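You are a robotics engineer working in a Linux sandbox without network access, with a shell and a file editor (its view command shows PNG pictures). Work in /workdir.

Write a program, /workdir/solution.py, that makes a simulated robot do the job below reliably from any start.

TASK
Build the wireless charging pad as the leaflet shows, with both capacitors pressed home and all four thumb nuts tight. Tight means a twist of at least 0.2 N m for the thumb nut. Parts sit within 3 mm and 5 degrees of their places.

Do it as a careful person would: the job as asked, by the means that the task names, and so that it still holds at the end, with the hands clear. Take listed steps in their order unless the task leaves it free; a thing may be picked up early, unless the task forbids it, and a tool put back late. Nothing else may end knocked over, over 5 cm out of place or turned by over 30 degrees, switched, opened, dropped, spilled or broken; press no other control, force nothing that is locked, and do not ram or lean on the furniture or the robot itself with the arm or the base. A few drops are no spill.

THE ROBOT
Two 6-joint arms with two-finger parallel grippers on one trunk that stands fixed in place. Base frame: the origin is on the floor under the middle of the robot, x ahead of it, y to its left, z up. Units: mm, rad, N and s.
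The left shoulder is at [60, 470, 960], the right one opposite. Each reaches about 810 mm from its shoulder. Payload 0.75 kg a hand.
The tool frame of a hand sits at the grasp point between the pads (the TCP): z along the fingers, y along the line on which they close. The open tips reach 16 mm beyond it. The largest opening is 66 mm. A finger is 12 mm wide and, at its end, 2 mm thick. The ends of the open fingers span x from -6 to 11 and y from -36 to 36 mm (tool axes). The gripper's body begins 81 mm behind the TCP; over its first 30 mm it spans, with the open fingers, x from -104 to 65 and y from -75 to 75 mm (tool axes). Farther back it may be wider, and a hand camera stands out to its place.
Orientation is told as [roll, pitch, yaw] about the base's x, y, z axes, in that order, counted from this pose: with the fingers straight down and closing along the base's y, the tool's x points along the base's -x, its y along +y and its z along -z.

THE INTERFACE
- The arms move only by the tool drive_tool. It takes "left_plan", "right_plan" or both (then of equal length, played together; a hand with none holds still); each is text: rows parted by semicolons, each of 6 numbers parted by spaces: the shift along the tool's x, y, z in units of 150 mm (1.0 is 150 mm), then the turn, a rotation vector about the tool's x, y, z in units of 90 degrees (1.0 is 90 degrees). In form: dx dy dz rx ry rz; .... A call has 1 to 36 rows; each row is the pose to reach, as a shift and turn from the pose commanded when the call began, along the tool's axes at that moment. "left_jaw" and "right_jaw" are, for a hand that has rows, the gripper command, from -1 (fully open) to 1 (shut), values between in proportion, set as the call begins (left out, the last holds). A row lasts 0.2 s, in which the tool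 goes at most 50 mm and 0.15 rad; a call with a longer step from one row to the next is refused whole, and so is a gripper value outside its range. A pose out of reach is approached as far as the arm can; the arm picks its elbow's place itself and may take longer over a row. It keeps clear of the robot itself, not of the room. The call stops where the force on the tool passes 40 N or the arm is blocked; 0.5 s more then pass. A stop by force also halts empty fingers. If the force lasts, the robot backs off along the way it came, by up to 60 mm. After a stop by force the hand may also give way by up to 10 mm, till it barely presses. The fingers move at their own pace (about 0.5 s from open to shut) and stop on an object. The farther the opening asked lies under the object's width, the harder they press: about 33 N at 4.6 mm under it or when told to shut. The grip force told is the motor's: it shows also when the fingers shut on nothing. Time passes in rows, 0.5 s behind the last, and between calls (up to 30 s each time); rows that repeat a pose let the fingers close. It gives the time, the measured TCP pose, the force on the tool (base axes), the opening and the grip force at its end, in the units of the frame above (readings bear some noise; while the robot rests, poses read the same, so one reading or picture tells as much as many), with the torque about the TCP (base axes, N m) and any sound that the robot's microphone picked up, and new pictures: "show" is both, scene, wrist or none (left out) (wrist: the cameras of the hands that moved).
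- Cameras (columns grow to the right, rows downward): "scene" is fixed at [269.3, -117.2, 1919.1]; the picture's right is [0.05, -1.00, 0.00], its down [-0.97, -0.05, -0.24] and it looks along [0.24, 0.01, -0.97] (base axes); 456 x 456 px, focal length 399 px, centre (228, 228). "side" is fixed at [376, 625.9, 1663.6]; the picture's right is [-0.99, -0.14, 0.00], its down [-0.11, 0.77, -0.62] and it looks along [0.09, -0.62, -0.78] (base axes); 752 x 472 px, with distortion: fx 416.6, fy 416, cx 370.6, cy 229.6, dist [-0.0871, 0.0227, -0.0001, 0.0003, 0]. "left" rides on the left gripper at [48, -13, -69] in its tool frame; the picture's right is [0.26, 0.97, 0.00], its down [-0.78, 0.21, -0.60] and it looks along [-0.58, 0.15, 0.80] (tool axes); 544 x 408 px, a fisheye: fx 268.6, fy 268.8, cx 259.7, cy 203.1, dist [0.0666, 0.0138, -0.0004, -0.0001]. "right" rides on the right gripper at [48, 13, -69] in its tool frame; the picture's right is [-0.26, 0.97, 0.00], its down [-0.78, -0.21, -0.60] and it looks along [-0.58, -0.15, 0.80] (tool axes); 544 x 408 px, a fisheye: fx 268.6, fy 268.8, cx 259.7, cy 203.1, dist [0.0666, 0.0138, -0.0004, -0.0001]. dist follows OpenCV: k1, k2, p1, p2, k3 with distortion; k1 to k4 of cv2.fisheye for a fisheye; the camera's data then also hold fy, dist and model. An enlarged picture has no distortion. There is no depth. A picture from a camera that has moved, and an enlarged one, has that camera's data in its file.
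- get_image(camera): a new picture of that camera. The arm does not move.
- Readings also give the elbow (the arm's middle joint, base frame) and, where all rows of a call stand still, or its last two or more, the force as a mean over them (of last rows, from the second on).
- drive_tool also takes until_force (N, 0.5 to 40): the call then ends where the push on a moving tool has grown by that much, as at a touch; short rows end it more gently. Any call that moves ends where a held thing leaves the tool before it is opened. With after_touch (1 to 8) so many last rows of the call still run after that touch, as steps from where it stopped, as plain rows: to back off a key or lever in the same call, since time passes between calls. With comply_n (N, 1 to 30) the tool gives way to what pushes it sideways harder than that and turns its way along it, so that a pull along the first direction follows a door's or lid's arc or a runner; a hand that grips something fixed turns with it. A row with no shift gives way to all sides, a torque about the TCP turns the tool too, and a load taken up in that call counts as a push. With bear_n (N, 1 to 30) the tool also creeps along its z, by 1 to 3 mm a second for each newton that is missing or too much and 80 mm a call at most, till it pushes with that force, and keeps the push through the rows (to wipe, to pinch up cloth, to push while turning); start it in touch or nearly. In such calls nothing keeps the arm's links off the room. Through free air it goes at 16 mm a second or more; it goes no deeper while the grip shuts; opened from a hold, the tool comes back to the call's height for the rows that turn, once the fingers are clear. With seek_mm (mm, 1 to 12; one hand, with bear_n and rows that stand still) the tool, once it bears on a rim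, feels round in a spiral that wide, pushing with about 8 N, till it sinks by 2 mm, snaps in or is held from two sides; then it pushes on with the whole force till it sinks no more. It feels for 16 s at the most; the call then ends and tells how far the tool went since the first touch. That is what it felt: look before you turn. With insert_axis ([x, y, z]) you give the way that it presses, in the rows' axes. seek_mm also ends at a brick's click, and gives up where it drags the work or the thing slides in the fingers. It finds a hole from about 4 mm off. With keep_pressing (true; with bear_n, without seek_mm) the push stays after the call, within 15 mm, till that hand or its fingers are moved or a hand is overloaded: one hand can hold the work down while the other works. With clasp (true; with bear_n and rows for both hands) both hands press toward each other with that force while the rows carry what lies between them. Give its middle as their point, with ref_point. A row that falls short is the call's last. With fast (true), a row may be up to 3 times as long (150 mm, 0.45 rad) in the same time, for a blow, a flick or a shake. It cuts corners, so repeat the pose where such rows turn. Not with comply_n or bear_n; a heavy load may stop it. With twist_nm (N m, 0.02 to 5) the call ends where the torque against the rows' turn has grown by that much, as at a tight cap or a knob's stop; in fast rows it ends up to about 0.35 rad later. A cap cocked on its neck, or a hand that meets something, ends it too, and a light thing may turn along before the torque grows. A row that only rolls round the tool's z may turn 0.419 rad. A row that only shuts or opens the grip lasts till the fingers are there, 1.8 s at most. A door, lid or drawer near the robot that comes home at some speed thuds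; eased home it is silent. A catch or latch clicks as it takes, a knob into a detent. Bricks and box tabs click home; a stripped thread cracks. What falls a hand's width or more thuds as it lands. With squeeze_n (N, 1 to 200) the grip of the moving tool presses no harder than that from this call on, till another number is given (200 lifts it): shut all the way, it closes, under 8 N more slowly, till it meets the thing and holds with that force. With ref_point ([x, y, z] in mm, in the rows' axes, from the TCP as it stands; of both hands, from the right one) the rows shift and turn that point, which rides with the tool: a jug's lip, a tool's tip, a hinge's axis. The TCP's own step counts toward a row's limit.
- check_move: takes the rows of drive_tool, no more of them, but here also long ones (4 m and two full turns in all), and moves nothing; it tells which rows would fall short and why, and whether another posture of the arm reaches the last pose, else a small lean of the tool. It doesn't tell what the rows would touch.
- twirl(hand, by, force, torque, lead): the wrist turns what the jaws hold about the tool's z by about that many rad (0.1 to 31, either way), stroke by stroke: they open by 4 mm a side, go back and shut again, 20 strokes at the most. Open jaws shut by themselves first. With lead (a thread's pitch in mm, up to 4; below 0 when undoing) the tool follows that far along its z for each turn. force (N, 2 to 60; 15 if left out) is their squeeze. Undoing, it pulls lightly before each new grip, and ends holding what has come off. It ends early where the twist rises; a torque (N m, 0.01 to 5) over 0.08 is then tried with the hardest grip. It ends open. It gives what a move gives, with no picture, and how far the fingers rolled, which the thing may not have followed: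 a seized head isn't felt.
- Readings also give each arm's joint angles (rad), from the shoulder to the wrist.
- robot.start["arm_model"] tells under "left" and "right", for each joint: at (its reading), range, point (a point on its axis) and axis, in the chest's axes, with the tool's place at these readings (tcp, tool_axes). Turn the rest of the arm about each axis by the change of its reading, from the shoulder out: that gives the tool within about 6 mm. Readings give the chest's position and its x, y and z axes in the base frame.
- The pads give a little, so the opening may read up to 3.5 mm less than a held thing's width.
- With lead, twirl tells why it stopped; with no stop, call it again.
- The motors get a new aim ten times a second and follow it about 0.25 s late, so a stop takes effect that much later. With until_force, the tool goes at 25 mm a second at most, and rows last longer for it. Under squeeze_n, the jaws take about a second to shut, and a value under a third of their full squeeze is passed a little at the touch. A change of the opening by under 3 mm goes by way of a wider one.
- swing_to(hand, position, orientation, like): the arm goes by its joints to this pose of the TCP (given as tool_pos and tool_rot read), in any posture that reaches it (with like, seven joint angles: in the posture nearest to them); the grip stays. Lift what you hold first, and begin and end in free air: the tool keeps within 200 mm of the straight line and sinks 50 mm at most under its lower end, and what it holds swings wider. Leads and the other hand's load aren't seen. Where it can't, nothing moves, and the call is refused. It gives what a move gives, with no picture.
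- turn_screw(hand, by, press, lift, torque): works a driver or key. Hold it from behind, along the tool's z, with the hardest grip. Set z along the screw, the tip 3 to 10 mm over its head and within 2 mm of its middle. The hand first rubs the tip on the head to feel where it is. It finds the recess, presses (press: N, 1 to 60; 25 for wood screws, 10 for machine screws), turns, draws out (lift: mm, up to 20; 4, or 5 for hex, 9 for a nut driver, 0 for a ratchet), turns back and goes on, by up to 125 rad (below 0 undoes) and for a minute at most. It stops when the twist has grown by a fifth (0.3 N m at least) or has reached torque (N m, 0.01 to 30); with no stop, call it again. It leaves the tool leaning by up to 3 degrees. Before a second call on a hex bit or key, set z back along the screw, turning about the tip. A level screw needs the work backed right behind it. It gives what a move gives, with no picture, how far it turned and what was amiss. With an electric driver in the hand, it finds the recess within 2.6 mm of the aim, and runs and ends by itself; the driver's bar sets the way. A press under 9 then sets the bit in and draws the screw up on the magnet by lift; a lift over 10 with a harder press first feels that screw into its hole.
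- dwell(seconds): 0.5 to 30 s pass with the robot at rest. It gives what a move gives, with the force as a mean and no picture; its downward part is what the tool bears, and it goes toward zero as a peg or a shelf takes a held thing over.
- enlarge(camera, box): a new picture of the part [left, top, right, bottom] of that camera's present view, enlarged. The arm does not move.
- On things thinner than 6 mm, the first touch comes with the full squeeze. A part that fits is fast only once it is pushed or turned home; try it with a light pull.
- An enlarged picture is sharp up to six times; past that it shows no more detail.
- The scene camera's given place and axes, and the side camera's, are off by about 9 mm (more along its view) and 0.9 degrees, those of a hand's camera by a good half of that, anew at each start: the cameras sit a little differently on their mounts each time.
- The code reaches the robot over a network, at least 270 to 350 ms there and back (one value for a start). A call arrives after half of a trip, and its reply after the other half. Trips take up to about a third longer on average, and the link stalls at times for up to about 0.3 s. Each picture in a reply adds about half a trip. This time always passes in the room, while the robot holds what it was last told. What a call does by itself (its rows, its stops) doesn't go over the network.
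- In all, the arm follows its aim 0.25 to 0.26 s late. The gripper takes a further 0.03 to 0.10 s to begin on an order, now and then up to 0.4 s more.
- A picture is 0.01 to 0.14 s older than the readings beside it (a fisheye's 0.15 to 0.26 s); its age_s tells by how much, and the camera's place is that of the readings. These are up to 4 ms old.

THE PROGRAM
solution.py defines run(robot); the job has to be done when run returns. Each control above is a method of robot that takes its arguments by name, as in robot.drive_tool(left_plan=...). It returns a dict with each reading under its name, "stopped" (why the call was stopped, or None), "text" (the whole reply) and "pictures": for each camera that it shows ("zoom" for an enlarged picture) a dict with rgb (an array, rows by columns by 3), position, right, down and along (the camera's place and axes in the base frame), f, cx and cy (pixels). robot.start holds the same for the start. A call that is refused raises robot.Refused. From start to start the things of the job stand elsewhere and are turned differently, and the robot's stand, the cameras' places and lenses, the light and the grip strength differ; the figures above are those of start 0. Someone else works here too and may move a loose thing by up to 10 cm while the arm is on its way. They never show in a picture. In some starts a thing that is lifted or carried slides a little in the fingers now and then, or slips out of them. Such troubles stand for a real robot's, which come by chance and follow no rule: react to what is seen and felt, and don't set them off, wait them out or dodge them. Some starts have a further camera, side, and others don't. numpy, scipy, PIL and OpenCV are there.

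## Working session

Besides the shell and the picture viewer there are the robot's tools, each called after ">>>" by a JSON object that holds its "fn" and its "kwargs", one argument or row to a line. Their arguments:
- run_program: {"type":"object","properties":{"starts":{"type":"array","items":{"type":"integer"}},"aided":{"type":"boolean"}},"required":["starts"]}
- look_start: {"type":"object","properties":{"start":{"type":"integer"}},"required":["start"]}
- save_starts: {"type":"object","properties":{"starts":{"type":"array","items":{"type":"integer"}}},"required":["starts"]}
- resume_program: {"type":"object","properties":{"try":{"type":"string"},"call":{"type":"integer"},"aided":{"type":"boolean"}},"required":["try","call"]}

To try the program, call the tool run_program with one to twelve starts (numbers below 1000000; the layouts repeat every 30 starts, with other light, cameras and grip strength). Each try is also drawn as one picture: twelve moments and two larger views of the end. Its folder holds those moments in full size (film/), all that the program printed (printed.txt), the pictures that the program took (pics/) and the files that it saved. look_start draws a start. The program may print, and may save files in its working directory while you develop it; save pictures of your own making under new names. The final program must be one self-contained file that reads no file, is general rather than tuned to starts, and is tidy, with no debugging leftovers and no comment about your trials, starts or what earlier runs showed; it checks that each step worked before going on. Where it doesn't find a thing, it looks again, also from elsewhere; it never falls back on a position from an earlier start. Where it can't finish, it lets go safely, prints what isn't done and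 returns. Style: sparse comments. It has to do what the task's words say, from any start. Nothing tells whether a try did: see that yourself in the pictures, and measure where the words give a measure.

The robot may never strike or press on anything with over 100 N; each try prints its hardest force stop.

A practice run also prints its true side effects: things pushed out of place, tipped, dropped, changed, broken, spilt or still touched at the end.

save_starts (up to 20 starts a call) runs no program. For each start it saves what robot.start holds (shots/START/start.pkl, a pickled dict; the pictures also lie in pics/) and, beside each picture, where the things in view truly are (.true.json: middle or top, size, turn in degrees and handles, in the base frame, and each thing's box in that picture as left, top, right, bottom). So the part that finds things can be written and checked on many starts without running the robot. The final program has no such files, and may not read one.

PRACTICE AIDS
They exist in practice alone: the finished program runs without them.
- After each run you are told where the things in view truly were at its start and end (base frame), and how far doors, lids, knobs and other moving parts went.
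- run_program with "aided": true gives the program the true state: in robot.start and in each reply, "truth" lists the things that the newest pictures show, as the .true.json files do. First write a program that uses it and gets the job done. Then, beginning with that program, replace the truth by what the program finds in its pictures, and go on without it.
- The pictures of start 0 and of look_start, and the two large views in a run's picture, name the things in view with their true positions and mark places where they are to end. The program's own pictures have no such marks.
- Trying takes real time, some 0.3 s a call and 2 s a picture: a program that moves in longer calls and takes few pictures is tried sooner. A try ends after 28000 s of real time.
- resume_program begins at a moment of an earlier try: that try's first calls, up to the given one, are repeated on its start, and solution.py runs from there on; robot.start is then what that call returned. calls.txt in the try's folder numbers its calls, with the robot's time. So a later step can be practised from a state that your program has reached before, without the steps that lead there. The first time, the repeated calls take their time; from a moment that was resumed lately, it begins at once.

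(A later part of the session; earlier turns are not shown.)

```bash
cd /workdir; cat src/30_parts.py src/35_relief.py src/40_find.py
```

```text
# ---------------------------------------------------------------- the things

PLATE, STUD_TOP = 11., 57.
STUDS = [(-70., 74.), (-70., -74.), (70., 74.), (70., -74.)]
POCKETS = [flat(0, 0, 0, PI / 6 + k * PI / 3) @ flat(47, 0, 0) for k in range(6)]
PLATE_CORNERS = np.array([[-90., -90, 0], [138, -90, 0], [138, 90, 0], [-90, 90, 0]])
FRONT_EDGE, LANE = -220., 130.
WORK_X, OVERHANG = 390., 30.


def base_solids():
    """The origin is on the plate's top under the post; x points to the sockets."""
    solids = [block('plate', (-89.4, 136.6), (-89.1, 89.1), (-1.5, 0)), rod('white', 0, 0, (10, 0), (10, 28), (7, 30))]
    bracket = [block('black', (25.35, 27.95), (-10.45, 10.45), (0, 4.8), ((26, 27.95), (-10.45, 10.45)))]
    bracket += [block('black', (15, 27.95), (7.85 * s, 10.45 * s), (0, 4.8), ((15, 27.95), (8.5 * s, 10.45 * s))) for s in (-1, 1)]
    for pocket in POCKETS:
        solids += placed(pocket, bracket) + placed(pocket @ flat(0, 0, 0, PI), bracket)
    for x, y in STUDS:
        solids.append(rod('steel', x, y, (3, 0), (3, 55), (2, STUD_TOP), sides=10))
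    for s in (-1, 1):
        solids += [rod('white', 96, 16 * s, (6.1, 0), (6.1, 12), sides=14),
                   rod('gold', 96, 16 * s, (2.9, 12), (2.9, 21.8), (1.9, 22.8), sides=10),
                   block('black', (111.7, 128.3), (60 * s - 21.3, 60 * s + 21.3), (0, 6.9))]
    return solids


def tray_solids(y0, y1):
    """The trays, the bench and the backdrop have their origin on the bench, midway between the trays."""
    return ([block('tray', (-169, 139), (y0 + 1, y1 - 1), (0, 5))]
            + [block('tray', x, (y0, y1), (0, 11)) for x in ((-170, -167), (137, 140))]
            + [block('tray', (-170, 140), y, (0, 11)) for y in ((y0, y0 + 3), (y1 - 3, y1))])


def backdrop_solids():
    """The leaflet, the trays of leads and the cloth, which are only to be kept clear of."""
    return [block('unknown', (168, 420), (-212, 212), (0, 270), ((305, 420), (-212, 212))),
            block('unknown', (262, 420), (-470, 470), (0, 20)), rod('unknown', 255, 665, (170, 0), (130, 50))]


def fingers(width):
    wedge = block('finger', (-16, 16.6), (4, 19.8), (-25, 16), ((-1.2, 8.7), (0, 1.7)))
    knuckle = block('unknown', (-22, 22), (4.5, 38), (-36, -23), ((-16.5, 17.2), (3, 21)))
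    root = block('unknown', (-30, 22), (4.5, 38), (-70, -36))
    return Shape([s for side in (-1, 1) for s in placed(pose((0, side * width / 2, 0), np.diag([1, side, 1])), [wedge, knuckle, root])], 1.)


def coil_solids():
    solids = [rod('copper', 0, 0, (69.4, 3.6), (69.4, 4.8), (68.4, 5.8), sides=40), rod('beige', 0, 0, (74, 0), (74, 3.6), sides=40),
              disc('beige', 0, 0, 28.5, 5.8, 28), rod('beige', 0, 0, (17.8, 3.6), (17.8, 24), sides=24),
              disc('hole', 0, 0, 10.6, 24, 20), block('beige', (70, 106), (-27.8, 27.8), (0, 3.2))]
    return solids + [disc('eyelet', 96, y, 7, 3.7) for y in (-16, 16)]


BASE = Shape(base_solids())
TRAYS = [Shape(tray_solids(LANE, 400) + [block('pink', (x - 12, x + 12), (332, 382), (5, 13)) for x in (25, 95)], 3.),
         Shape(tray_solids(-400, -LANE) + [block('pink', (-26.5, 108.5), (y - 4.5, y + 4.5), (5, 19)) for y in (-220, -310)]
               + [rod('black', x, -178 - 58 * k, (2.4, 5), (2.4, 15), sides=8) for x in (-85, -137) for k in range(4)], 3.)]
TABLE = Shape([block('mat', (FRONT_EDGE, 420), (-800, 800), (-1, 0))], .5)
FLOOR = Shape([block('floor', (-2000, 0), (-2000, 2000), (-101, -100))], 50.)
BACKDROP = Shape(backdrop_solids(), 50.)
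PINCH = np.array([3.7, 0., 16.])
HALF_TURNS = [pose(R=R) for R in (np.eye(3), rot_z(PI), rot_x(PI), rot_y(PI))]
SPINS = [flat(0, 0, 0, a) for a in np.arange(24) * PI / 12]


def pinches(closing, width, depths, leans, centres=((0, 0, 0),)):
    """Grasps as (tool in the part's frame, width, cost). The jaws close along y of the given axes; the tips
    pass the centre by the depth. Later depths and centres are the less favoured."""
    return [(pose(centre, closing @ rot_y(lean) @ DOWN) @ pose(UP * depth - PINCH), width, .5 * i + .7 * (j > 0))
            for lean in leans for i, depth in enumerate(depths) for j, centre in enumerate(centres)]


class Kind:
    """A kind of part. Its first solid is the one to look for, by its hue and by whether it is light or dark.
    turns leave it as it is; rests are the directions in it that can point up; entry is the height over
    a seat at which it first meets the base."""

    def __init__(self, name, solids, hue, shade, turns, rests, grasps, seats, entry, weight):
        self.name, self.shape, self.hue, self.shade = name, Shape(solids, 1.), hue, shade
        self.turns, self.rests, self.seats = np.array(turns), np.array(rests, float), seats
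        self.grasps, self.widths, self.costs = (np.array(v) for v in zip(*grasps))
        self.entry, self.weight = entry, weight
        self.round = len(turns) >= len(SPINS)

    def lying(self, up):
        """Its pose on the level z = 0 with that direction up."""
        R = rot_exp(unit(np.cross(up, UP)) * np.arccos(up[2])) if up[2] > -.99 else rot_x(PI)
        return pose(-UP * (self.shape.corners @ up).min(), R)


ALL_ROUND, UPRIGHT = np.arange(-180, 180, 7.5) * DEG, steps_to(48, 6) * DEG
ALONG_X, ALONG_Y = rot_z(PI / 2), np.eye(3)
BAR = Kind(
    'ferrite bar', [block('ferrite', (-24.9, 24.9), (-7.4, 7.4), (-5.9, 5.9))], 'grey', -1, HALF_TURNS, [UP, (0, 1, 0)],
    pinches(ALONG_Y, 15, (4, 2, -.5), UPRIGHT, [(0, 0, 0), (6, 0, 0), (-6, 0, 0)])
    + pinches(rot_x(PI / 2), 12, (4, 2), UPRIGHT) + pinches(ALONG_X, 50, (3.5, 1.5), steps_to(90, 7.5) * DEG),
    [raised(T, 6) for T in POCKETS], 4.8, .45)
COIL = Kind(
    'coil', coil_solids(), 'copper', 0, [np.eye(4)], [UP],
    [g for spin in SPINS for g in pinches(spin[:3, :3], 35.5, (6, 3), steps_to(40, 8) * DEG, [(0, 0, 15)])],
    [flat(0, 0, 12)], 18., 2.5)
CAPACITOR = Kind(
    'capacitor', [block('red', (-20.8, 20.8), (-9.75, 9.75), (-14.8, 14.8))]
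    + [block('steel', (x - 1, x + 1), (-2.5, 2.5), (-21, -14.8)) for x in (-15, 15)], 'red', 0, HALF_TURNS[:2],
    [UP, (0, 1, 0), (1, 0, 0), -UP],
    pinches(ALONG_X, 42, (7, 3, -3), ALL_ROUND) + pinches(ALONG_Y, 20, (7, 3, -3), ALL_ROUND),
    [flat(120, y, 22, PI / 2) for y in (-60, 60)], 6., .3)
SPACER = Kind(
    'spacer', [rod('white', 0, 0, (7.95, -20), (7.95, 20))] + [disc('eyelet', 0, 0, 3.6, z) for z in (-20, 20)], 'grey', 1,
    [spin @ flip for spin in SPINS for flip in HALF_TURNS[::2]], [UP, (1, 0, 0)],
    pinches(ALONG_Y, 16, (5, 2.5, -4), steps_to(90, 6) * DEG),
    [flat(x, y, 20) for x, y in STUDS], STUD_TOP, .1)
COVER = Kind(
    'cover', [block('black', (-6.8, 6.8), (-24.4, 24.4), (4, 21.5)), block('tint', (-84, 84), (-88, 88), (0, 4))], 'grey', -1,
    HALF_TURNS[:2], [UP],
    pinches(ALONG_X, 16, (6, 3), UPRIGHT, [(0, 0, 13)]) + pinches(ALONG_Y, 50, (6, 3), UPRIGHT, [(0, 0, 13)]),
    [flat(0, 0, 40)], 17., 1.4)
NUT = Kind(
    'thumb nut', [rod('gold', 0, 0, (12.3, -3), (12.3, 7), sides=24), rod('gold', 0, 0, (7, -7), (7, -3), sides=16)]
    + [disc('black', 0, 0, 3.3, z) for z in (-7, 7)], 'gold', 0, SPINS, [UP, -UP],
    pinches(ALONG_Y, 24.7, (5, 3, 0), ALL_ROUND, [(0, 0, 2)]),
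    [flat(x, y, 51) for x, y in STUDS], 13., .3)
CAPACITOR_BODY = Shape(CAPACITOR.shape.solids[:1])
LEAFLET_ORDER = [BAR, COIL, CAPACITOR, SPACER, COVER, NUT]


class Part:
    """One part: where it is, and once it is in place, its seat on the base."""

    def __init__(self, kind, T):
        self.kind, self.pose, self.seat = kind, T, None
        self.flat, self.misses = True, []


# ---------------------------------------------------------------- heights

def round_kernel(radius):
    return np.uint8(np.hypot(*np.meshgrid(*[steps_to(radius, 1)] * 2)) <= radius + .3)


class Relief:
    """The height of everything on the bench, on a grid of 1 mm."""

    def __init__(self, centre):
        self.origin = np.round(centre[:2]) - (300, 720)
        self.height = np.full((700, 1440), BENCH - 100, np.float32)
        self.grown = {}

    def plus(self, shapes):
        relief = copy.copy(self)
        relief.height, relief.grown = self.height.copy(), {}
        for shape, T in shapes:
            for (_, rings), (normals, offsets) in zip(shape.solids, shape.planes):
                cells = self.cells(apply(T, rings).reshape(-1, 3))
                (i0, j0), (i1, j1) = np.min(cells, 1), np.max(cells, 1) + 1
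                x, y = np.arange(i0, i1)[:, None] + self.origin[0] - T[0, 3], np.arange(j0, j1) + self.origin[1] - T[1, 3]
                top, bottom = np.inf, -np.inf
                for (a, b, c), offset in zip(normals @ T[:3, :3].T, offsets):
                    z = (offset + .3 * np.hypot(a, b) - a * x - b * y) / (c if abs(c) > 1e-4 else 1e-4) + T[2, 3]
                    top, bottom = (np.minimum(top, z), bottom) if c > -1e-4 else (top, np.maximum(bottom, z))
                window = relief.height[i0:i1, j0:j1]
                window[:] = np.where(top > np.maximum(bottom, window), top, window)
        return relief

    def cells(self, points):
        return tuple(np.clip((points[..., k] - self.origin[k] + .5).astype(np.int32), 0, self.height.shape[k] - 1) for k in (0, 1))

    def under(self, points, margin=0):
        """The greatest height within the margin of each point."""
        if margin not in self.grown:
            self.grown[margin] = cv2.dilate(self.height, round_kernel(margin)) if margin else self.height
        return self.grown[margin][self.cells(points)]

    def floor(self, points):
        """The height with all that is thin left out."""
        if 'floor' not in self.grown:
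            self.grown['floor'] = np.maximum(cv2.morphologyEx(self.height, cv2.MORPH_OPEN, np.ones((27, 27))), BENCH)
        return self.grown['floor'][self.cells(points)]

    def room(self, points):
        """How far the surface stays level round each point."""
        if 'room' not in self.grown:
            level = (cv2.morphologyEx(self.height, cv2.MORPH_GRADIENT, np.ones((3, 3))) < .3) & (self.height > BENCH - 1)
            self.grown['room'] = cv2.distanceTransform(np.uint8(level), cv2.DIST_L2, 5)
        return self.grown['room'][self.cells(points)]

    def clearance(self, poses, cloud, margin):
        """For each pose of a cloud of points: how far it could sink."""
        out = np.zeros(len(poses))
        for k in range(0, len(poses), 400):
            some = np.float32(poses[k:k + 400])
            points = np.float32(cloud) @ some[:, :3, :3].transpose(0, 2, 1) + some[:, None, :3, 3]
            out[k:k + 400] = (points[..., 2] - self.under(points, margin)).min(1)
        return out


# ---------------------------------------------------------------- finding the base, and learning each arm's errors from it

def level_grid(centre, half, z, step):
    half = np.broadcast_to(half, 2)
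    x, y = np.meshgrid(centre[0] + steps_to(half[0], step), centre[1] + steps_to(half[1], step))
    return np.dstack([x, y, np.full(x.shape, z)])


def find_base(view, centre, spread, yaws):
    """Looks for the pattern of black brackets round the given place."""
    step, half = 2., 70
    points = level_grid(centre, spread + half * step, BENCH + PLATE + 3, step)
    colours, seen = view.colours(points)
    grey = colours.mean(2) + 10
    dark = (np.clip((.85 - grey / cv2.morphologyEx(grey, cv2.MORPH_CLOSE, np.ones((11, 11)))) / .3, 0, 1) * seen).astype(np.float32)
    dark = (cv2.GaussianBlur(dark, (0, 0), 1.2) - cv2.GaussianBlur(dark, (0, 0), 5)) * seen
    found = []
    for scale, yaw in itertools.product((.92, .96, 1, 1.04, 1.08), yaws):
        pattern = np.zeros((2 * half + 1,) * 2, np.uint8)
        for look, rings in BASE.solids:
            if look == 'black':
                corners = (rings[0] @ rot_z(yaw).T)[:, :2] * scale / step + half
                cv2.fillConvexPoly(pattern, np.round(corners * 8).astype(np.int32), 255, cv2.LINE_AA, 3)
        _, score, _, (i, j) = cv2.minMaxLoc(cv2.matchTemplate(dark, np.float32(pattern / pattern.sum()), cv2.TM_CCORR))
        hub = view.eye + (points[j + half, i + half] - view.eye) / scale
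        found.append((score, pose(hub - UP * 3, rot_z(yaw))))
    found.sort(key=lambda v: -v[0])
    guesses = []
    for _, T in found[:60]:
        if len(guesses) < 2 or all(abs(wrap(yaw_of(T) - yaw_of(other))) > .4 for other in guesses):
            guesses.append(T)
    fits = [Fit([view], BASE, T, belief(40, 40, 40, .3, .3, .3), 10.) for T in guesses[:7]]
    best = max(fits, key=lambda fit: fit.support)
    return best if best.support > .6 and best.count > 250 else None


def find_fingers(arm, pictures):
    """Where the open fingers truly are, in the tool's frame as the camera's told place has it."""
    shape, views = fingers(66.), [View(picture, arm.told_mount) for picture in pictures]
    guesses = [pose(d) for d in grid(steps_to(16, 1.6), steps_to(12, 1.5), steps_to(16, 4))]
    scores = sum(Outline(view, shape, np.eye(4), 100).scores(guesses, 3.) for view in views[:2])
    return Fit(views, shape, np.eye(4), belief(6, 6, 6, .006, .006, .006), 7., guesses[scores.argmax()])


def calibrate(arms, sightings, places):
    """Fits joint offsets, shoulders and camera mounts to sightings of shapes that stand level. Returns their places."""
    n = 15 * len(arms)
    spreads = np.r_[np.tile(np.r_[[.05] * 6, 3, 3, 2, np.ones(6)], len(arms)), 3, .006, .006, np.tile([50, 50, .2], len(places))]
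    doubts = {arm: np.linalg.cholesky(np.linalg.inv(arm.fingers.weight) + np.diag([.2, .2, .2, .002, .002, .002]) ** 2) for arm in arms}

    def settings(x):
        trunk = nudged(pose((450, 0, BENCH)), np.r_[0, 0, x[n:n + 3], 0]) @ pose((-450, 0, -BENCH))
        values = {arm: (v[:6], shifted(trunk, v[6:9]), inv(nudged(arm.fingers.pose, doubts[arm] @ v[9:])) @ arm.told_mount)
                  for arm, v in zip(arms, x[:n].reshape(-1, 15))}
        return values, {shape: flat(*T[:2, 3] + v[:2], T[2, 3], yaw_of(T) + v[2])
                        for (shape, T), v in zip(places.items(), x[n + 3:].reshape(-1, 3))}

    seen = []
    for arm, view, shape, fit in sightings:
        doubt = np.linalg.inv(fit.weight) + np.diag([.25, .25, .25, .001, .001, .001]) ** 2 * (1 if shape is BASE else 4)
        seen.append((arm, view.joints, view.camera, shape, fit.pose, np.linalg.inv(np.linalg.cholesky(doubt))))

    def residuals(x):
        values, where = settings(x)
        out = []
        for arm, q, camera, shape, T, weight in seen:
            offset, root, mount = values[arm]
            miss = weight @ difference(camera @ inv(root @ fk(arm.side, q + offset) @ mount) @ where[shape], T)
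            out.append(miss / (1 + miss @ miss / 60) ** .25)
        return np.r_[np.concatenate(out), x / spreads]

    values, where = settings(least_squares(residuals, np.zeros(len(spreads)), x_scale=spreads, method='lm', ftol=1e-4).x)
    for arm in arms:
        arm.offset, arm.root, arm.mount = values[arm]
    return where


def white_balance(views, base):
    """The gains that make the grey plate grey."""
    found = []
    for view in views:
        colours, seen = view.colours(apply(base, level_grid((20, 0), (100, 80), 0, 4)))
        found.append(colours[seen & (colours.min(2) > 60) & (colours.max(2) < 235)])
    cast = np.median(np.log(np.vstack(found) / np.vstack(found).mean(1, keepdims=True)), 0)
    return views[0].gain * np.exp(-cast)
```

```bash
cd /workdir; cat src/45_detect.py src/dev.py
```

```text
# ---------------------------------------------------------------- finding the trays and the parts

HUES = {'mat': (-.165, -.085), 'tray': (-.105, .075), 'grey': (0, -.02), 'red': (.9, -.06), 'gold': (.25, -.92),
        'copper': (.45, -.32), 'pink': (.22, .03), 'beige': (.07, -.28)}


def share_of(hue, tones):
    """How surely each tone is of that hue and of no other."""
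    odds = {}
    for name, (a, b) in HUES.items():
        spread = .045 + .18 * np.hypot(a, b)
        odds[name] = (1 + ((tones[..., 1] - a) ** 2 + (tones[..., 2] - b) ** 2) / (8 * spread ** 2)) ** -6
    return odds[hue] / sum(odds.values())


def worth(view, points):
    """A view counts for more the nearer it is and the steeper it looks down."""
    sight = view.eye - points
    return np.maximum(sight[..., 2], 0) ** 3 / (sight ** 2).sum(-1) ** 2.5 * 1e5


def evidence(views, points, hue, shade=0):
    """How far the views agree on the hue at a grid of points; with a shade, also on its being lighter or darker than round about."""
    total, weights = np.zeros(points.shape[:2]), np.zeros(points.shape[:2])
    for view in views:
        rows, columns = np.nonzero(view.inside(view.project(points[::6, ::6])) & (worth(view, points[::6, ::6]) > .04))
        if len(rows):
            window = np.s_[max(6 * rows.min() - 6, 0):6 * rows.max() + 7, max(6 * columns.min() - 6, 0):6 * columns.max() + 7]
            colours, seen = view.colours(points[window])
            tones = tone(colours)
            share, weight = share_of(hue, tones), seen * worth(view, points[window])
            if shade:
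                about = cv2.medianBlur(np.uint8(tones[..., 0] * 40), 31) / 40
                share *= np.clip(.5 + shade * (tones[..., 0] - about) / .3, 0, 1)
            total[window] += share * weight
            weights[window] += weight
    return np.float32(total / (weights + .02))


def match(image, outlines, step, ring=6.):
    """For each place of some outlines: the mean of the image inside them, less most of that just outside."""
    half = int((np.abs(np.vstack(outlines)).max() + ring) / step) + 2
    inside = np.zeros((2 * half + 1,) * 2, np.uint8)
    for outline in outlines:
        cv2.fillConvexPoly(inside, cv2.convexHull(np.int32(np.round((outline / step + half) * 8))), 1, cv2.LINE_8, 3)
    outside = cv2.dilate(inside, round_kernel(int(ring / step))) - inside
    return cv2.filter2D(image, -1, np.float32(inside / inside.sum() - .7 * outside / outside.sum()), borderType=cv2.BORDER_CONSTANT)


def find_fixtures(views, near):
    """The places of the two trays and of the bench."""
    points = level_grid(near, (330, 600), BENCH + 6, 4.)
    blue, found = evidence(views, points, 'tray'), []
    outlines = [tray.solids[0][1][0, :, :2] for tray in TRAYS]
    for yaw in steps_to(15, 1) * DEG:
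        _, score, _, (i, j) = cv2.minMaxLoc(match(blue, [outline @ rot_z(yaw)[:2, :2].T for outline in outlines], 4., 16.))
        found.append((score, flat(*points[j, i, :2], BENCH, yaw)))
    middle, places = max(found, key=lambda v: v[0])[1], {}
    bare, views = views, [view.among([(TABLE, middle)]) for view in views]
    for tray, outline in zip(TRAYS, outlines):
        centre, found = outline.mean(0), []
        for yaw in yaw_of(middle) + steps_to(12, 1.5) * DEG:
            scores = match(blue, [(outline - centre) @ rot_z(yaw)[:2, :2].T], 4., 16.)
            scores[np.linalg.norm(points - apply(middle, np.r_[centre, 0]), axis=2) > 110] = 0
            _, score, _, (i, j) = cv2.minMaxLoc(scores)
            found.append((score, flat(*points[j, i, :2], BENCH, yaw) @ flat(*-centre, 0)))
        guess = max(found, key=lambda v: v[0])[1]
        fits = [Fit(views, tray, guess, belief(30, 30, .3, .001, .001, .08), reach) for reach in (7., 14.)]
        fit = max(fits, key=lambda fit: fit.support)
        if fit.support < .3:
            raise Trouble('a tray was not found')
        places[tray] = fit.pose
    middle = mean_pose(list(places.values()))
    views = [view.among(list(places.items()) + [(FLOOR, middle), (BACKDROP, middle)]) for view in bare]
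    edge = Fit(views, TABLE, middle, belief(15, .1, .1, .0001, .0001, .02), 10.)
    return {TABLE: edge.pose if edge.support > .15 else middle, FLOOR: middle, **places}


def best_views(views, point, count=3):
    seeing = [view for view in views if view.inside(view.project(point), 15)]
    return sorted(seeing, key=lambda view: -worth(view, point))[:count]


def tidy(kind, T):
    """A round part's turn about its own axis can't be seen: it is taken as the one that has its y level."""
    if not kind.round:
        return T
    if abs(T[2, 2]) > .99:
        return T @ flat(0, 0, 0, -yaw_of(T) * np.sign(T[2, 2]))
    y = unit(np.cross(T[:3, 2], UP))
    return pose(T[:3, 3], np.c_[np.cross(y, T[:3, 2]), y, T[:3, 2]])


def levelled(kind, T, relief):
    """The pose in which the part lies flat on what is under it, if there is such a one close by."""
    ups = np.vstack([kind.rests @ turn[:3, :3] for turn in kind.turns])
    up = ups[(ups @ T[2, :3]).argmax()]
    axis = T[:3, :3] @ up
    if axis[2] < np.cos(12 * DEG):
        return None
    T = pose(T[:3, 3], rot_exp(unit(np.cross(axis, UP)) * np.arccos(min(axis[2], 1))) @ T[:3, :3])
    corners = apply(T, kind.shape.corners)
    feet = corners[corners[:, 2] < corners[:, 2].min() + .5]
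    ground = relief.under(feet.mean(0) + np.linspace(0, .9, 12)[:, None, None] * (feet - feet.mean(0)))
    drops = np.array([np.median(ground), ground.max()]) - feet[:, 2].min()
    drop = drops[np.abs(drops).argmin()]
    return raised(T, drop) if abs(drop) < 4.5 else None


def right_way_up(views, T):
    """Above 0 where the capacitor's print and legs are seen where T has them, below 0 where at the other end."""
    total = 0.
    for view, (side, turn) in itertools.product(views, ((1, np.eye(4)), (-1, HALF_TURNS[2]))):
        P, sight = T @ turn, view.eye - T[:3, 3]
        facing, nearness = P[:3, 2] @ unit(sight), 300 / norm(sight)
        if facing > .15:
            colours, seen = view.colours(apply(P, level_grid((0, 0), (11, 2.5), 14.8, .8)))
            red = tone(view.sample(view.project(apply(P, level_grid((0, 0), (17, 7), 14.8, 1.)))))[..., 1]
            pale = 1 - tone(colours)[..., 1] / max(np.percentile(red, 85), .5)
            total += side * facing * nearness * (np.clip(pale - .2, -.2, .2) * seen).mean()
        for x in (-15, 15) if abs(facing) < .6 else ():
            points = apply(P, grid(x + np.array([-4., 0, 4]), [0], (-17.5, -18.5, -19.5)).reshape(3, 3, 3))
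            colours, seen = view.among([(CAPACITOR_BODY, P)]).colours(points, 3.)
            left, middle, right = tone(colours).mean(1) * (1, 2, 2)
            total += side * seen.all() * nearness * .2 * min(norm(middle - left), norm(middle - right), norm(middle - (left + right) / 2), .4)
    return total


def sunk(kind, T, relief):
    """How deep the part would lie in what is under it."""
    points = apply(T, kind.shape.points[::3])
    return np.max(np.min([relief.under(points + d) for d in grid((-2, 2), (-2, 2), [0])], 0) - points[:, 2])


def fit_loose(views, kind, guesses, relief, reach=6.):
    """The best of the fits from some guesses, laid flat where that suits the views as well."""
    fits = sorted((Fit(views, kind.shape, T, belief(6, 6, 4, .25, .25, .3), reach, doubtful=True) for T in guesses),
                  key=lambda fit: -fit.support)
    best = None
    for fit in [fit for fit in fits[:3] if fit.support >= fits[0].support - .2]:
        fit.flat, level = False, levelled(kind, tidy(kind, fit.pose), relief)
        if level is not None:
            other = Fit(views, kind.shape, level, belief(5, 5, .3, .004, .004, .3), 3., doubtful=True)
            other.flat, other.support = True, other.support + .1
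            fit = other if other.support > fit.support else fit
        if fit.count < 30 or sunk(kind, fit.pose, relief) > 4:
            fit.support = 0.
        fit.merit = fit.support + .1 * (abs(fit.pose[2, 2]) > .95)
        best = fit if best is None or fit.merit > best.merit else best
    best.pose = tidy(kind, best.pose)
    return best


def fit_part(views, kind, guesses, relief, reach=6.):
    """As fit_loose, and with a capacitor the right way round."""
    fit = fit_loose(views, kind, guesses, relief, reach)
    if kind is CAPACITOR and fit.merit > .3:
        both = [fit, fit_loose(views, kind, [fit.pose @ HALF_TURNS[2]], relief, 3.)]
        fit = max(both, key=lambda fit: fit.support + 2 * right_way_up(views, fit.pose))
    return fit


def tumbled(views, centre):
    """Poses, at any slant, in which a capacitor's body touches the planes that graze its red patch in each view."""
    normals, offsets = [], []
    for view in views:
        count, patches = cv2.connectedComponents(np.uint8(share_of('red', tone(view.rgb * view.gain)) > .6))
        hits = cv2.remap(np.float32(patches), np.float32(view.project(level_grid(centre, 10, centre[2], 2))), None, cv2.INTER_NEAREST)
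        if hits.any():
            pixels = np.argwhere(patches == np.bincount(np.int32(hits[hits > 0])).argmax())[:, ::-1]
            rays, sight = view.rays(pixels), unit(centre - view.eye)
            for angle in np.arange(16) * PI / 8:
                out = rot_exp(sight * angle) @ unit(np.cross(sight, view.camera[:3, 0]))
                slopes = (rays @ out) / (rays @ sight)
                if view.inside(pixels[slopes.argmax()]):
                    normals.append(unit(out - slopes.max() * sight))
                    offsets.append(normals[-1] @ view.eye)
    if len(normals) < 12:
        return []
    normals, turns = np.array(normals), Rotation.random(6000, random_state=0).as_matrix()
    gaps = np.array(offsets) - normals @ centre - np.abs(normals @ turns) @ CAPACITOR_BODY.corners.max(0)
    shifts = gaps @ normals @ np.linalg.inv(normals.T @ normals + .01 * np.eye(3))
    misfit, found = np.minimum(np.abs(gaps - shifts @ normals.T), 4).sum(1), []
    for k in np.argsort(misfit)[:30]:
        if len(found) < 3 and all(np.abs(np.diag(turns[k].T @ T[:3, :3])).min() < .92 for T in found):
            found.append(pose(centre + shifts[k], turns[k]))
    return found


def find_parts(views, kind, count, centre, half, relief, keep_out):
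    """Up to so many fits of parts of a kind in an area, the best first."""
    step = 4. if kind is COIL else 2.
    points = level_grid(centre, half, 0., step)
    floor, allowed = relief.floor(points), (relief.under(points, 4) > BENCH - 1) & (keep_out.under(points, 5) < BENCH)
    body, trials, images = kind.shape.solids[0][1].reshape(-1, 3), [], {}
    for up in kind.rests:
        height = 21 if kind is COVER else 39 if kind is SPACER and up[2] else 9
        if height not in images:
            images[height] = evidence(views, points + (floor + height)[..., None] * UP, kind.hue, kind.shade) * allowed
        yaws = [0.] if kind is COIL or (kind.round and up[2]) else np.arange(0, 180, 10) * DEG
        poses = [flat(0, 0, 0, yaw) @ kind.lying(up) for yaw in yaws]
        scores = np.array([match(images[height], [apply(T, body)[:, :2]], step) for T in poses])
        trials.append((poses, scores.max(0), scores.argmax(0)))
    points[..., 2] = floor
    score, fits = np.max([trial[1] for trial in trials], 0), []
    for _ in range(2 * count + 10):
        peak = np.unravel_index(score.argmax(), score.shape)
        if score[peak] < .2 or sum(fit.merit > .8 + score[peak] for fit in fits) >= count:
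            break
        distance = np.linalg.norm(points[..., :2] - points[peak][:2], axis=2)
        near = [view.among((kind.shape, fit.pose) for fit in fits) for view in best_views(views, points[peak] + 15 * UP)]
        guesses = []
        for poses, scores, which in trials:
            at = np.unravel_index(np.where(distance < 12, scores, -1).argmax(), score.shape)
            guesses += alternatives(near, kind, shifted(poses[which[at]], points[at]), relief)
        if kind is CAPACITOR:
            guesses += tumbled(near, points[peak] + 16 * UP)
        fit = fit_part(near, kind, guesses, relief)
        fit.merit += score[peak]
        score[distance < 12] = 0
        if fit.support > .45 and all(norm(fit.pose[:3, 3] - other.pose[:3, 3]) > 11 for other in fits):
            fit.views = near
            fits.append(fit)
            corners = apply(fit.pose, body)[:, :2] - points[0, 0, :2]
            covered = cv2.fillConvexPoly(np.zeros(score.shape, np.uint8), cv2.convexHull(np.int32(corners / step + .5)), 1)
            score[cv2.dilate(covered, round_kernel(2)) > 0] = 0
    return sorted(fits, key=lambda fit: -fit.merit)[:count]


def alternatives(views, kind, T, relief):
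    """Guesses at a part's pose, given where its outline lies."""
    if kind is COIL:
        turned = [T @ flat(0, 0, 0, yaw) for yaw in np.arange(0, 360, 3) * DEG]
        tab = np.array([apply(other, grid((80, 88, 102), (-24, -5, 0, 5, 24), [3])) for other in turned])
        beige = sum(share_of('beige', tone(view.sample(view.project(tab)))).mean(1) for view in views)
        return [turned[ndimage.uniform_filter1d(beige, 3, mode='wrap').argmax()]] if views else [T]
    if kind is COVER:
        return [T, raised(T, relief.under(apply(T, level_grid((0, 0), 80, 0, 4))).max() - T[2, 3])]
    return [T]
import pickle, time, sys, os
np.set_printoptions(precision=2, suppress=True, linewidth=200)


class Spy:
    """Development wrapper: logs each call with its reply, pictures apart."""
    def __init__(self, robot):
        self.tag = None; self.r = robot; self.start = robot.start; self.Refused = robot.Refused; self.n = 0
        self.f = open('log.pkl', 'wb'); self.keep('start', {}, robot.start); self.t0 = time.time(); self.tag = None
    def keep(self, name, kw, r):
        r = dict(r); P = {}
        for k, p in (r.get('pictures') or {}).items():
            P[k] = dict(p); P[k]['rgb'] = cv2.imencode('.jpg', p['rgb'][:, :, ::-1], [1, 97, cv2.IMWRITE_JPEG_SAMPLING_FACTOR, cv2.IMWRITE_JPEG_SAMPLING_FACTOR_444])[1]
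        r['pictures'] = P
        pickle.dump(dict(n=self.n, name=name, kw=kw, r=r, tag=getattr(self, 'tag', None)), self.f); self.f.flush()
    def __getattr__(self, name):
        def call(**kw):
            r = getattr(self.r, name)(**kw); self.n += 1; self.keep(name, kw, r); return r
        return call


def load_log(path):
    out = []
    with open(path, 'rb') as f:
        while True:
            try: e = pickle.load(f)
            except Exception: return out
            out.append(e)


def pic_of(e, k):
    p = dict(e['r']['pictures'][k]); p['rgb'] = cv2.imdecode(p['rgb'], 1)[:, :, ::-1].copy(); return p
```

```bash
cd /workdir; cat src/50_plan.py src/55_bench.py; cat pl.py
```

```text
# ---------------------------------------------------------------- planning grasps

NEVER = 1000.
REGRASP = 3.5
# The jaws' gap on each side of a part, the margin kept round them, and what it costs to work so tightly.
TIGHTNESS = [(9., 4, 0.), (5., 2, .4), (2.5, 1, 1.3)]


def span(low, high, spacing):
    return np.linspace(low, high, int(np.ceil((high - low) / spacing)) + 1)


def skin(x, y, z, spacing):
    """Points on the surface of a box."""
    points = grid(span(*x, spacing), span(*y, spacing), span(*z, spacing))
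    return points[(np.isin(points[:, 0], x) | np.isin(points[:, 1], y) | (np.isin(points[:, 2], z) & (z[0] < z[1])))]


def finger_points(levels, spacing):
    """Points round one finger at some levels along it; y counts from its pad."""
    z = (-75, -55, -45, -25, 16)
    bounds = [np.interp(levels, z, v) for v in ((-22, -28, -28, -16, -1.5), (28, 36, 36, 17, 9), (4, 4, 4, 2, 0), (30, 31, 31, 20, 2))]
    return np.vstack([skin((x0, x1), (y0, y1), (h, h), spacing) for h, x0, x1, y0, y1 in zip(levels, *bounds)])


TIP = finger_points([16, 13.5, 11, 8, 4, 0, -4, -8], 3.5)
KNUCKLE = finger_points(span(-75, -13, 7), 7.)
PALM = np.vstack([skin((-37, 32), (-77, 77), (-110, -73), 12.), skin((26, 65), (-26, 26), (-95, -67), 12.),
                  skin((-116, -66), (-28, 28), (-135, -88), 12.)])


def both_sides(points, opening):
    return np.vstack([(points + (0, opening / 2, 0)) * (1, side, 1) for side in (-1, 1)])


def hand_points(opening):
    return np.vstack([both_sides(np.vstack([TIP, KNUCKLE]), opening), PALM])


def strain(arm, tools):
    """How awkward it is for the arm to work in each pose."""
    q = arm.joints_for(tools)
    lean, cant = np.arccos(np.clip(-tools[..., 2, 2], -1, 1)), np.abs(tools[..., 2, 1])
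    cost = 3 * np.maximum(1.9 - 2 * q[..., 2], 0) ** 2 + (lean / .7) ** 2 + (cant / .2) ** 2 + .05 * q[..., 5] ** 2 + .3 * q[..., 3] ** 2
    can = ((q[..., 2] > .45) & (q[..., 2] < 2.6) & (np.abs(q[..., 3]) < 1.6) & (q[..., 4] > .35) & (q[..., 4] < 2.05)
           & (np.abs(q[..., 5]) < 2.8) & (lean < .9) & (cant < .5))
    return np.where(can, cost, NEVER)


def crowding(relief, tools, widths):
    """For the hand in each pose, round a thing of that width: the cost of the room it has, and the gap its jaws may have."""
    cost, gaps = np.full(len(tools), NEVER), np.zeros(len(tools))
    clear = relief.clearance(tools, PALM, 8) > 4
    for width in np.unique(widths):
        for gap_, margin, price in TIGHTNESS:
            some, opening = np.flatnonzero(clear & (widths == width) & (cost == NEVER)), min(width + 2 * gap_, 66)
            sweep = np.vstack([both_sides(TIP[TIP[:, 1] < 1], w) for w in span(width, opening, 8)[:-1]] + [both_sides(TIP, opening)])
            some = some[relief.clearance(tools[some], sweep, margin) > .6]
            some = some[relief.clearance(tools[some], both_sides(KNUCKLE, opening), 4) > 2]
            cost[some], gaps[some] = price, gap_
    return cost, gaps


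class Ways:
    """For each of some places of a part, each arm and each grasp: the best way to hold it there, and its cost."""

    def __init__(self, arms, relief, kind, places, grasps=None, widths=None):
        grasps, widths = (kind.grasps, kind.widths) if grasps is None else (grasps, widths)
        self.arms, self.grasps, self.widths = arms, grasps, widths
        self.places = np.array(places).reshape(-1, 1, 4, 4) @ kind.turns
        shape = (len(places), len(arms), len(grasps))
        self.cost, self.turn, self.gap = np.full(shape, NEVER), np.zeros(shape, int), np.zeros(shape)
        where = np.argwhere(np.einsum('ptk,gk->ptg', self.places[:, :, 2, :3], grasps[:, :3, 2]) < -.6)
        tools = self.places[where[:, 0], where[:, 1]] @ grasps[where[:, 2]]
        strains = np.array([strain(arm, tools) for arm in arms]).reshape(len(arms), -1)
        some = strains.min(0) < NEVER
        where, strains = where[some], strains[:, some]
        room, gaps = crowding(relief, tools[some], widths[where[:, 2]])
        for k, total in enumerate(np.minimum(strains + room, NEVER)):
            order = np.argsort(-total)
            at = where[order, 0], k, where[order, 2]
            self.cost[at], self.turn[at], self.gap[at] = total[order], where[order, 1], gaps[order]

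    def hold(self, place, arm, grasp):
        at = place, arm, grasp
        T = self.places[place, self.turn[at]]
        return Hold(self.arms[arm], T, T @ self.grasps[grasp], self.widths[grasp], self.gap[at])

    def best(self, arm, grasp):
        return self.hold(self.cost[:, arm, grasp].argmin(), arm, grasp)


class Hold:
    """A part's pose with the tool's pose on it."""

    def __init__(self, arm, part, tool, width, gap_):
        self.arm, self.part, self.tool, self.width = arm, part, tool, width
        self.opening = min(width + 2 * gap_, 66.)


def parking_places(relief, fixed, kind, costs, count):
    """Level, free places to set a part down on, with what each costs. Each function in costs picks so many spots."""
    points = level_grid(relief.origin + (300, 720), (240, 520), 0., 6.).reshape(-1, 3)
    points[:, 2] = relief.under(points)
    room = relief.room(points)
    some = (room > 13) & (np.abs(fixed.under(points) - points[:, 2]) < .1) & (fixed.under(points - (22, 0, 0)) > BENCH - 1)
    points, tight = points[some], np.clip(1.5 - room[some] / 26, 0, 1)
    places, prices = [], []
    for cost in costs:
        price = cost(points) + tight
        for _ in range(count):
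            spot = points[price.argmin()]
            if price.min() >= NEVER:
                break
            price[np.linalg.norm(points - spot, axis=1) < 30] = NEVER
            for up in kind.rests[:3] if kind in (BAR, CAPACITOR) else kind.rests[:1]:
                yaws = [0] if kind.round else np.arange(0, 180 if kind is BAR or (up[2] and kind is not COIL) else 360, 15) * DEG
                places += [flat(*spot, yaw) @ kind.lying(up) for yaw in yaws]
                prices += [1. * (kind is CAPACITOR and up[1] == 0)] * len(yaws)
    places, body = np.array(places).reshape(-1, 4, 4), kind.shape.points[::3]
    points = body @ places[:, :3, :3].transpose(0, 2, 1) + places[:, None, :3, 3]
    foot = points[..., 2].min(1, initial=NEVER)[:, None]
    free = ((relief.under(points, 6) < foot + .5) & (relief.under(points) > foot - .5)).all(1)
    return places[free], np.array(prices)[free]


def stretch(arm, points, easy=520.):
    return (np.maximum(np.linalg.norm(points[:, :2] - SHOULDER[arm.side][:2], axis=1) - easy, 0) / 110) ** 2


def plan_routes(kind, picks, seats, stops, prices):
    """The cost of bringing each part to each seat, by way of up to three stops, and the first carry of each route."""
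    grasp_cost = np.tile(kind.costs, len(seats.arms))
    goal = seats.cost.reshape(len(seats.cost), -1).T
    onward, first_stop = goal, np.full(goal.shape, -1)
    if stops is not None and len(prices):
        there = stops.cost.reshape(len(prices), -1)
        for _ in range(3):
            from_stop = (there[:, :, None] + (grasp_cost[:, None] + onward)).min(1) + REGRASP + prices[:, None]
            via = there[:, :, None] + from_stop[:, None]
            onward, first_stop = np.minimum(goal, via.min(0)), np.where(via.min(0) < goal, via.argmin(0), -1)
    totals = np.array([(pick.cost.min(0).ravel() + grasp_cost)[:, None] + onward for pick in picks])

    def carry(part, seat):
        way = totals[part, :, seat].argmin()
        stop, by = first_stop[way, seat], np.unravel_index(way, seats.cost.shape[1:])
        return picks[part].best(*by), (seats.hold(seat, *by) if stop < 0 else stops.hold(stop, *by)), stop < 0

    return np.minimum(totals.min(1), NEVER), carry


# ---------------------------------------------------------------- what is where

class Bench:
    def __init__(self):
        self.base, self.fixtures, self.parts = None, {}, []

    def move_base(self, T):
        self.base = T
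        for part in self.parts:
            if part.seat is not None:
                part.pose = T @ part.seat

    def loose(self, kind=None):
        return [part for part in self.parts if part.seat is None and kind in (None, part.kind)]

    def free_seats(self, kind):
        taken = [part.seat for part in self.parts if part.kind is kind and part.seat is not None]
        return [seat for seat in kind.seats if all(gap(seat, other) > 1 for other in taken)]

    def shapes(self, *without):
        """All that is known, as (shape, pose), but for the given parts or shapes."""
        known = [(shape, T) for shape, T in [*self.fixtures.items(), (BASE, self.base)] if shape not in without and T is not None]
        return known + [(part.kind.shape, part.pose) for part in self.parts if part not in without]

    def relief(self, *without):
        return Relief(self.fixtures[TABLE][:3, 3]).plus(self.shapes(*without))

    def surfaces(self):
        """The relief of what parts may be set down on."""
        return self.relief(BACKDROP, *[part for part in self.parts if part.seat is None or part.kind is not COVER])

    def lane_to(self, goal):
        """The shapes that the base's plate sweeps on its way to the goal."""
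        plate = Shape([block('plate', (-90, 138), (-90, 90), (0, 1))], 100.)
        return [(plate, nudged(self.base, t * difference(goal, self.base))) for t in np.linspace(0, 1, 12)]

    def work_place(self):
        """Where both arms best reach the base: at the front of the lane between the trays."""
        table = self.fixtures[TABLE]
        yaw = np.round(wrap(yaw_of(self.base) - yaw_of(table)) / (PI / 2)) * PI / 2
        corners = apply(flat(0, 0, 0, yaw), PLATE_CORNERS)
        rims = [apply(inv(table) @ self.fixtures[tray], tray.corners)[:, 1] for tray in TRAYS]
        low, high = rims[1].max() - corners[:, 1].min() + 9, rims[0].min() - corners[:, 1].max() - 9
        origin = apply(inv(table), (WORK_X, 0, BENCH))
        x = max(origin[0], FRONT_EDGE - corners[:, 0].min() - OVERHANG)
        return table @ flat(x, min(max(origin[1], low), high), PLATE, yaw)

    def next_carry(self, arms, kind):
        """The next part to take, how to hold it where it is and where it goes, and the seat if it goes to one."""
        parts, seats, relief = self.loose(kind), self.free_seats(kind), self.relief()
        picks = [self.ways_to_take(arms, part) for part in parts]
        goals = Ways(arms, relief, kind, [self.base @ seat for seat in seats])
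        costs, carry = plan_routes(kind, picks, goals, None, None)
        if costs[linear_sum_assignment(costs)].max() > 2 * REGRASP:
            spots = [lambda p: sum(stretch(arm, p) for arm in arms)]
            if kind in (BAR, CAPACITOR):
                spots += [lambda p, arm=arm: stretch(arm, p, 380.) + np.abs(p[:, 1] - self.base[1, 3]) / 300 for arm in arms]
            places, prices = parking_places(relief, self.surfaces(), kind, spots, 4)
            costs, carry = plan_routes(kind, picks, goals, Ways(arms, relief, kind, places), prices)
        part, seat = min(zip(*linear_sum_assignment(costs)), key=lambda pair: costs[pair])
        self.costs = costs[linear_sum_assignment(costs)]
        if costs[part, seat] >= NEVER:
            return parts[part], None, None, None
        take, leave, seated = carry(part, seat)
        return parts[part], take, leave, seats[seat] if seated else None

    def ways_to_take(self, arms, part):
        """The jaws may also close on a light part askew, and turn it as they do."""
        skews = np.array([0, -8, 8, -16, 16] if part.kind in (BAR, CAPACITOR) else [0])
        ways = Ways(arms, self.relief(part), part.kind, [nudged(part.pose, np.r_[0, 0, 0, 0, 0, a * DEG]) for a in skews])
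        ways.cost += np.where((ways.gap < 4) & (skews[:, None, None] != 0), NEVER, np.abs(skews[:, None, None]) * .22)
        for tool in part.misses:
            tools = ways.places[0, ways.turn] @ part.kind.grasps
            ways.cost += 1.5 * (np.abs(tools[..., :3, :3] - tool[:3, :3]).max((-1, -2)) < .2)
        return ways

    def carry_aside(self, arms, part, keep_free=()):
        """How to take a part and set it down on a free spot nearby."""
        pick, relief = self.ways_to_take(arms, part), self.relief().plus(keep_free)
        spots = [lambda p, arm=arm: stretch(arm, p) + np.linalg.norm(p - part.pose[:3, 3], axis=1) / 250 for arm in arms]
        places, prices = parking_places(relief, self.surfaces(), part.kind, spots, 3)
        stops = Ways(arms, relief, part.kind, places)
        upset = 1 - np.abs(places[:, 2, 2])
        total = pick.cost.min(0) + part.kind.costs + stops.cost + (prices + 3 * upset)[:, None, None]
        if total.min(initial=NEVER) >= NEVER:
            return None, None
        stop, *by = np.unravel_index(total.argmin(), total.shape)
        return pick.best(*by), stops.hold(stop, *by)

    def in_the_way(self, lane, margin):
        relief = Relief(self.fixtures[TABLE][:3, 3]).plus(lane)
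        return [part for part in self.loose() if relief.under(apply(part.pose, part.kind.shape.points), margin).max() > BENCH]
exec(open('/workdir/p0.py').read())
KN={k.name:k for k in LEAFLET_ORDER}
def ideal_arms():
    A=[]
    for s in SHOULDER:
        a=Arm.__new__(Arm); a.side=s; a.root=np.eye(4); a.offset=np.zeros(6); A.append(a)
    return A
def world(n):
    b=Bench(); f=f'v/world{n}.pkl'
    if os.path.exists(f):
        w=pickle.load(open(f,'rb')); t=w['fixtures'][0]; b.base=w['base']
        b.fixtures={TABLE:t,TRAYS[0]:w['fixtures'][1],TRAYS[1]:w['fixtures'][2],BACKDROP:t}
        b.parts=[Part(KN[k],T) for k,T,_ in w['parts']]; return b
    import json
    things={}
    for f in glob.glob(f'shots/{n}/pics/*.true.json'):
        for t in json.load(open(f))['things']: things[(t['name'],*t['centre'])]=t
    things=list(things.values()); t=flat(*NOM[n],740); b.base=truth_base(things); b.fixtures={s:t for s in [TABLE,BACKDROP]+TRAYS}
    for t in things:
        k=NAMES.get(t['name'])
        if k:
            yaw=(t['yaw']+(90 if k in (COIL,COVER) else 0))*DEG; T=flat(*t['centre'],0 if k.round else yaw)
            if t['tilt']>45: T=T@pose(R=rot_x(PI/2))
            b.parts.append(Part(k,T@pose(-(k.shape.corners.min(0)+k.shape.corners.max(0))/2)))
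    return b
def desc(h):
    q=h.arm.joints_for(h.tool); return '%s(%.0f,%.0f) l%.0f q%.2f g%.0f'%(h.arm.side[0],*h.part[:2,3],np.arccos(-h.tool[2,2])/DEG,q[2],(h.opening-h.width)/2)
def sim(n,verbose=True):
    b=world(n); A=ideal_arms(); goal=b.work_place(); lane=b.lane_to(goal); t0=time.time(); moves=0; msg=''
    for p in b.in_the_way(lane,6):
        take,leave=b.carry_aside(A,p,lane)
        if take is None: msg+=' STUCK %s'%p.kind.name; continue
        if verbose: print('  aside',p.kind.name,desc(take),'->',desc(leave))
        p.pose=tidy(p.kind,leave.part); moves+=1
    b.move_base(goal); msg+=' aside %d'%moves
    for kind in LEAFLET_ORDER:
        m=0; worst=0; lowq=9
        while b.loose(kind) and b.free_seats(kind) and m<14:
            p,take,leave,seat=b.next_carry(A,kind); m+=1
            if take is None: msg+=' NOWAY %s(%.0f,%.0f)'%(kind.name,*p.pose[:2,3]); b.parts.remove(p); continue
            if verbose: print('  ',kind.name,desc(take),'->',desc(leave),'seat' if seat is not None else 'tilt %.0f'%(tilt_of(leave.part)/DEG),b.costs.round(1))
            p.pose,p.seat=tidy(kind,leave.part),seat; lowq=min([lowq]+[h.arm.joints_for(h.tool)[2] for h in (take,leave)])
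            if seat is not None: p.pose=b.base@seat
        msg+=' | %s %d q%.2f'%(kind.name[:4],m,lowq)
    print(n,NOM[n],'goal (%.0f,%.0f)'%tuple(goal[:2,3]),msg,'%.0fs'%(time.time()-t0))
if __name__=='__main__':
    for s in sys.argv[1:]: sim(int(s),len(sys.argv)==2)
```

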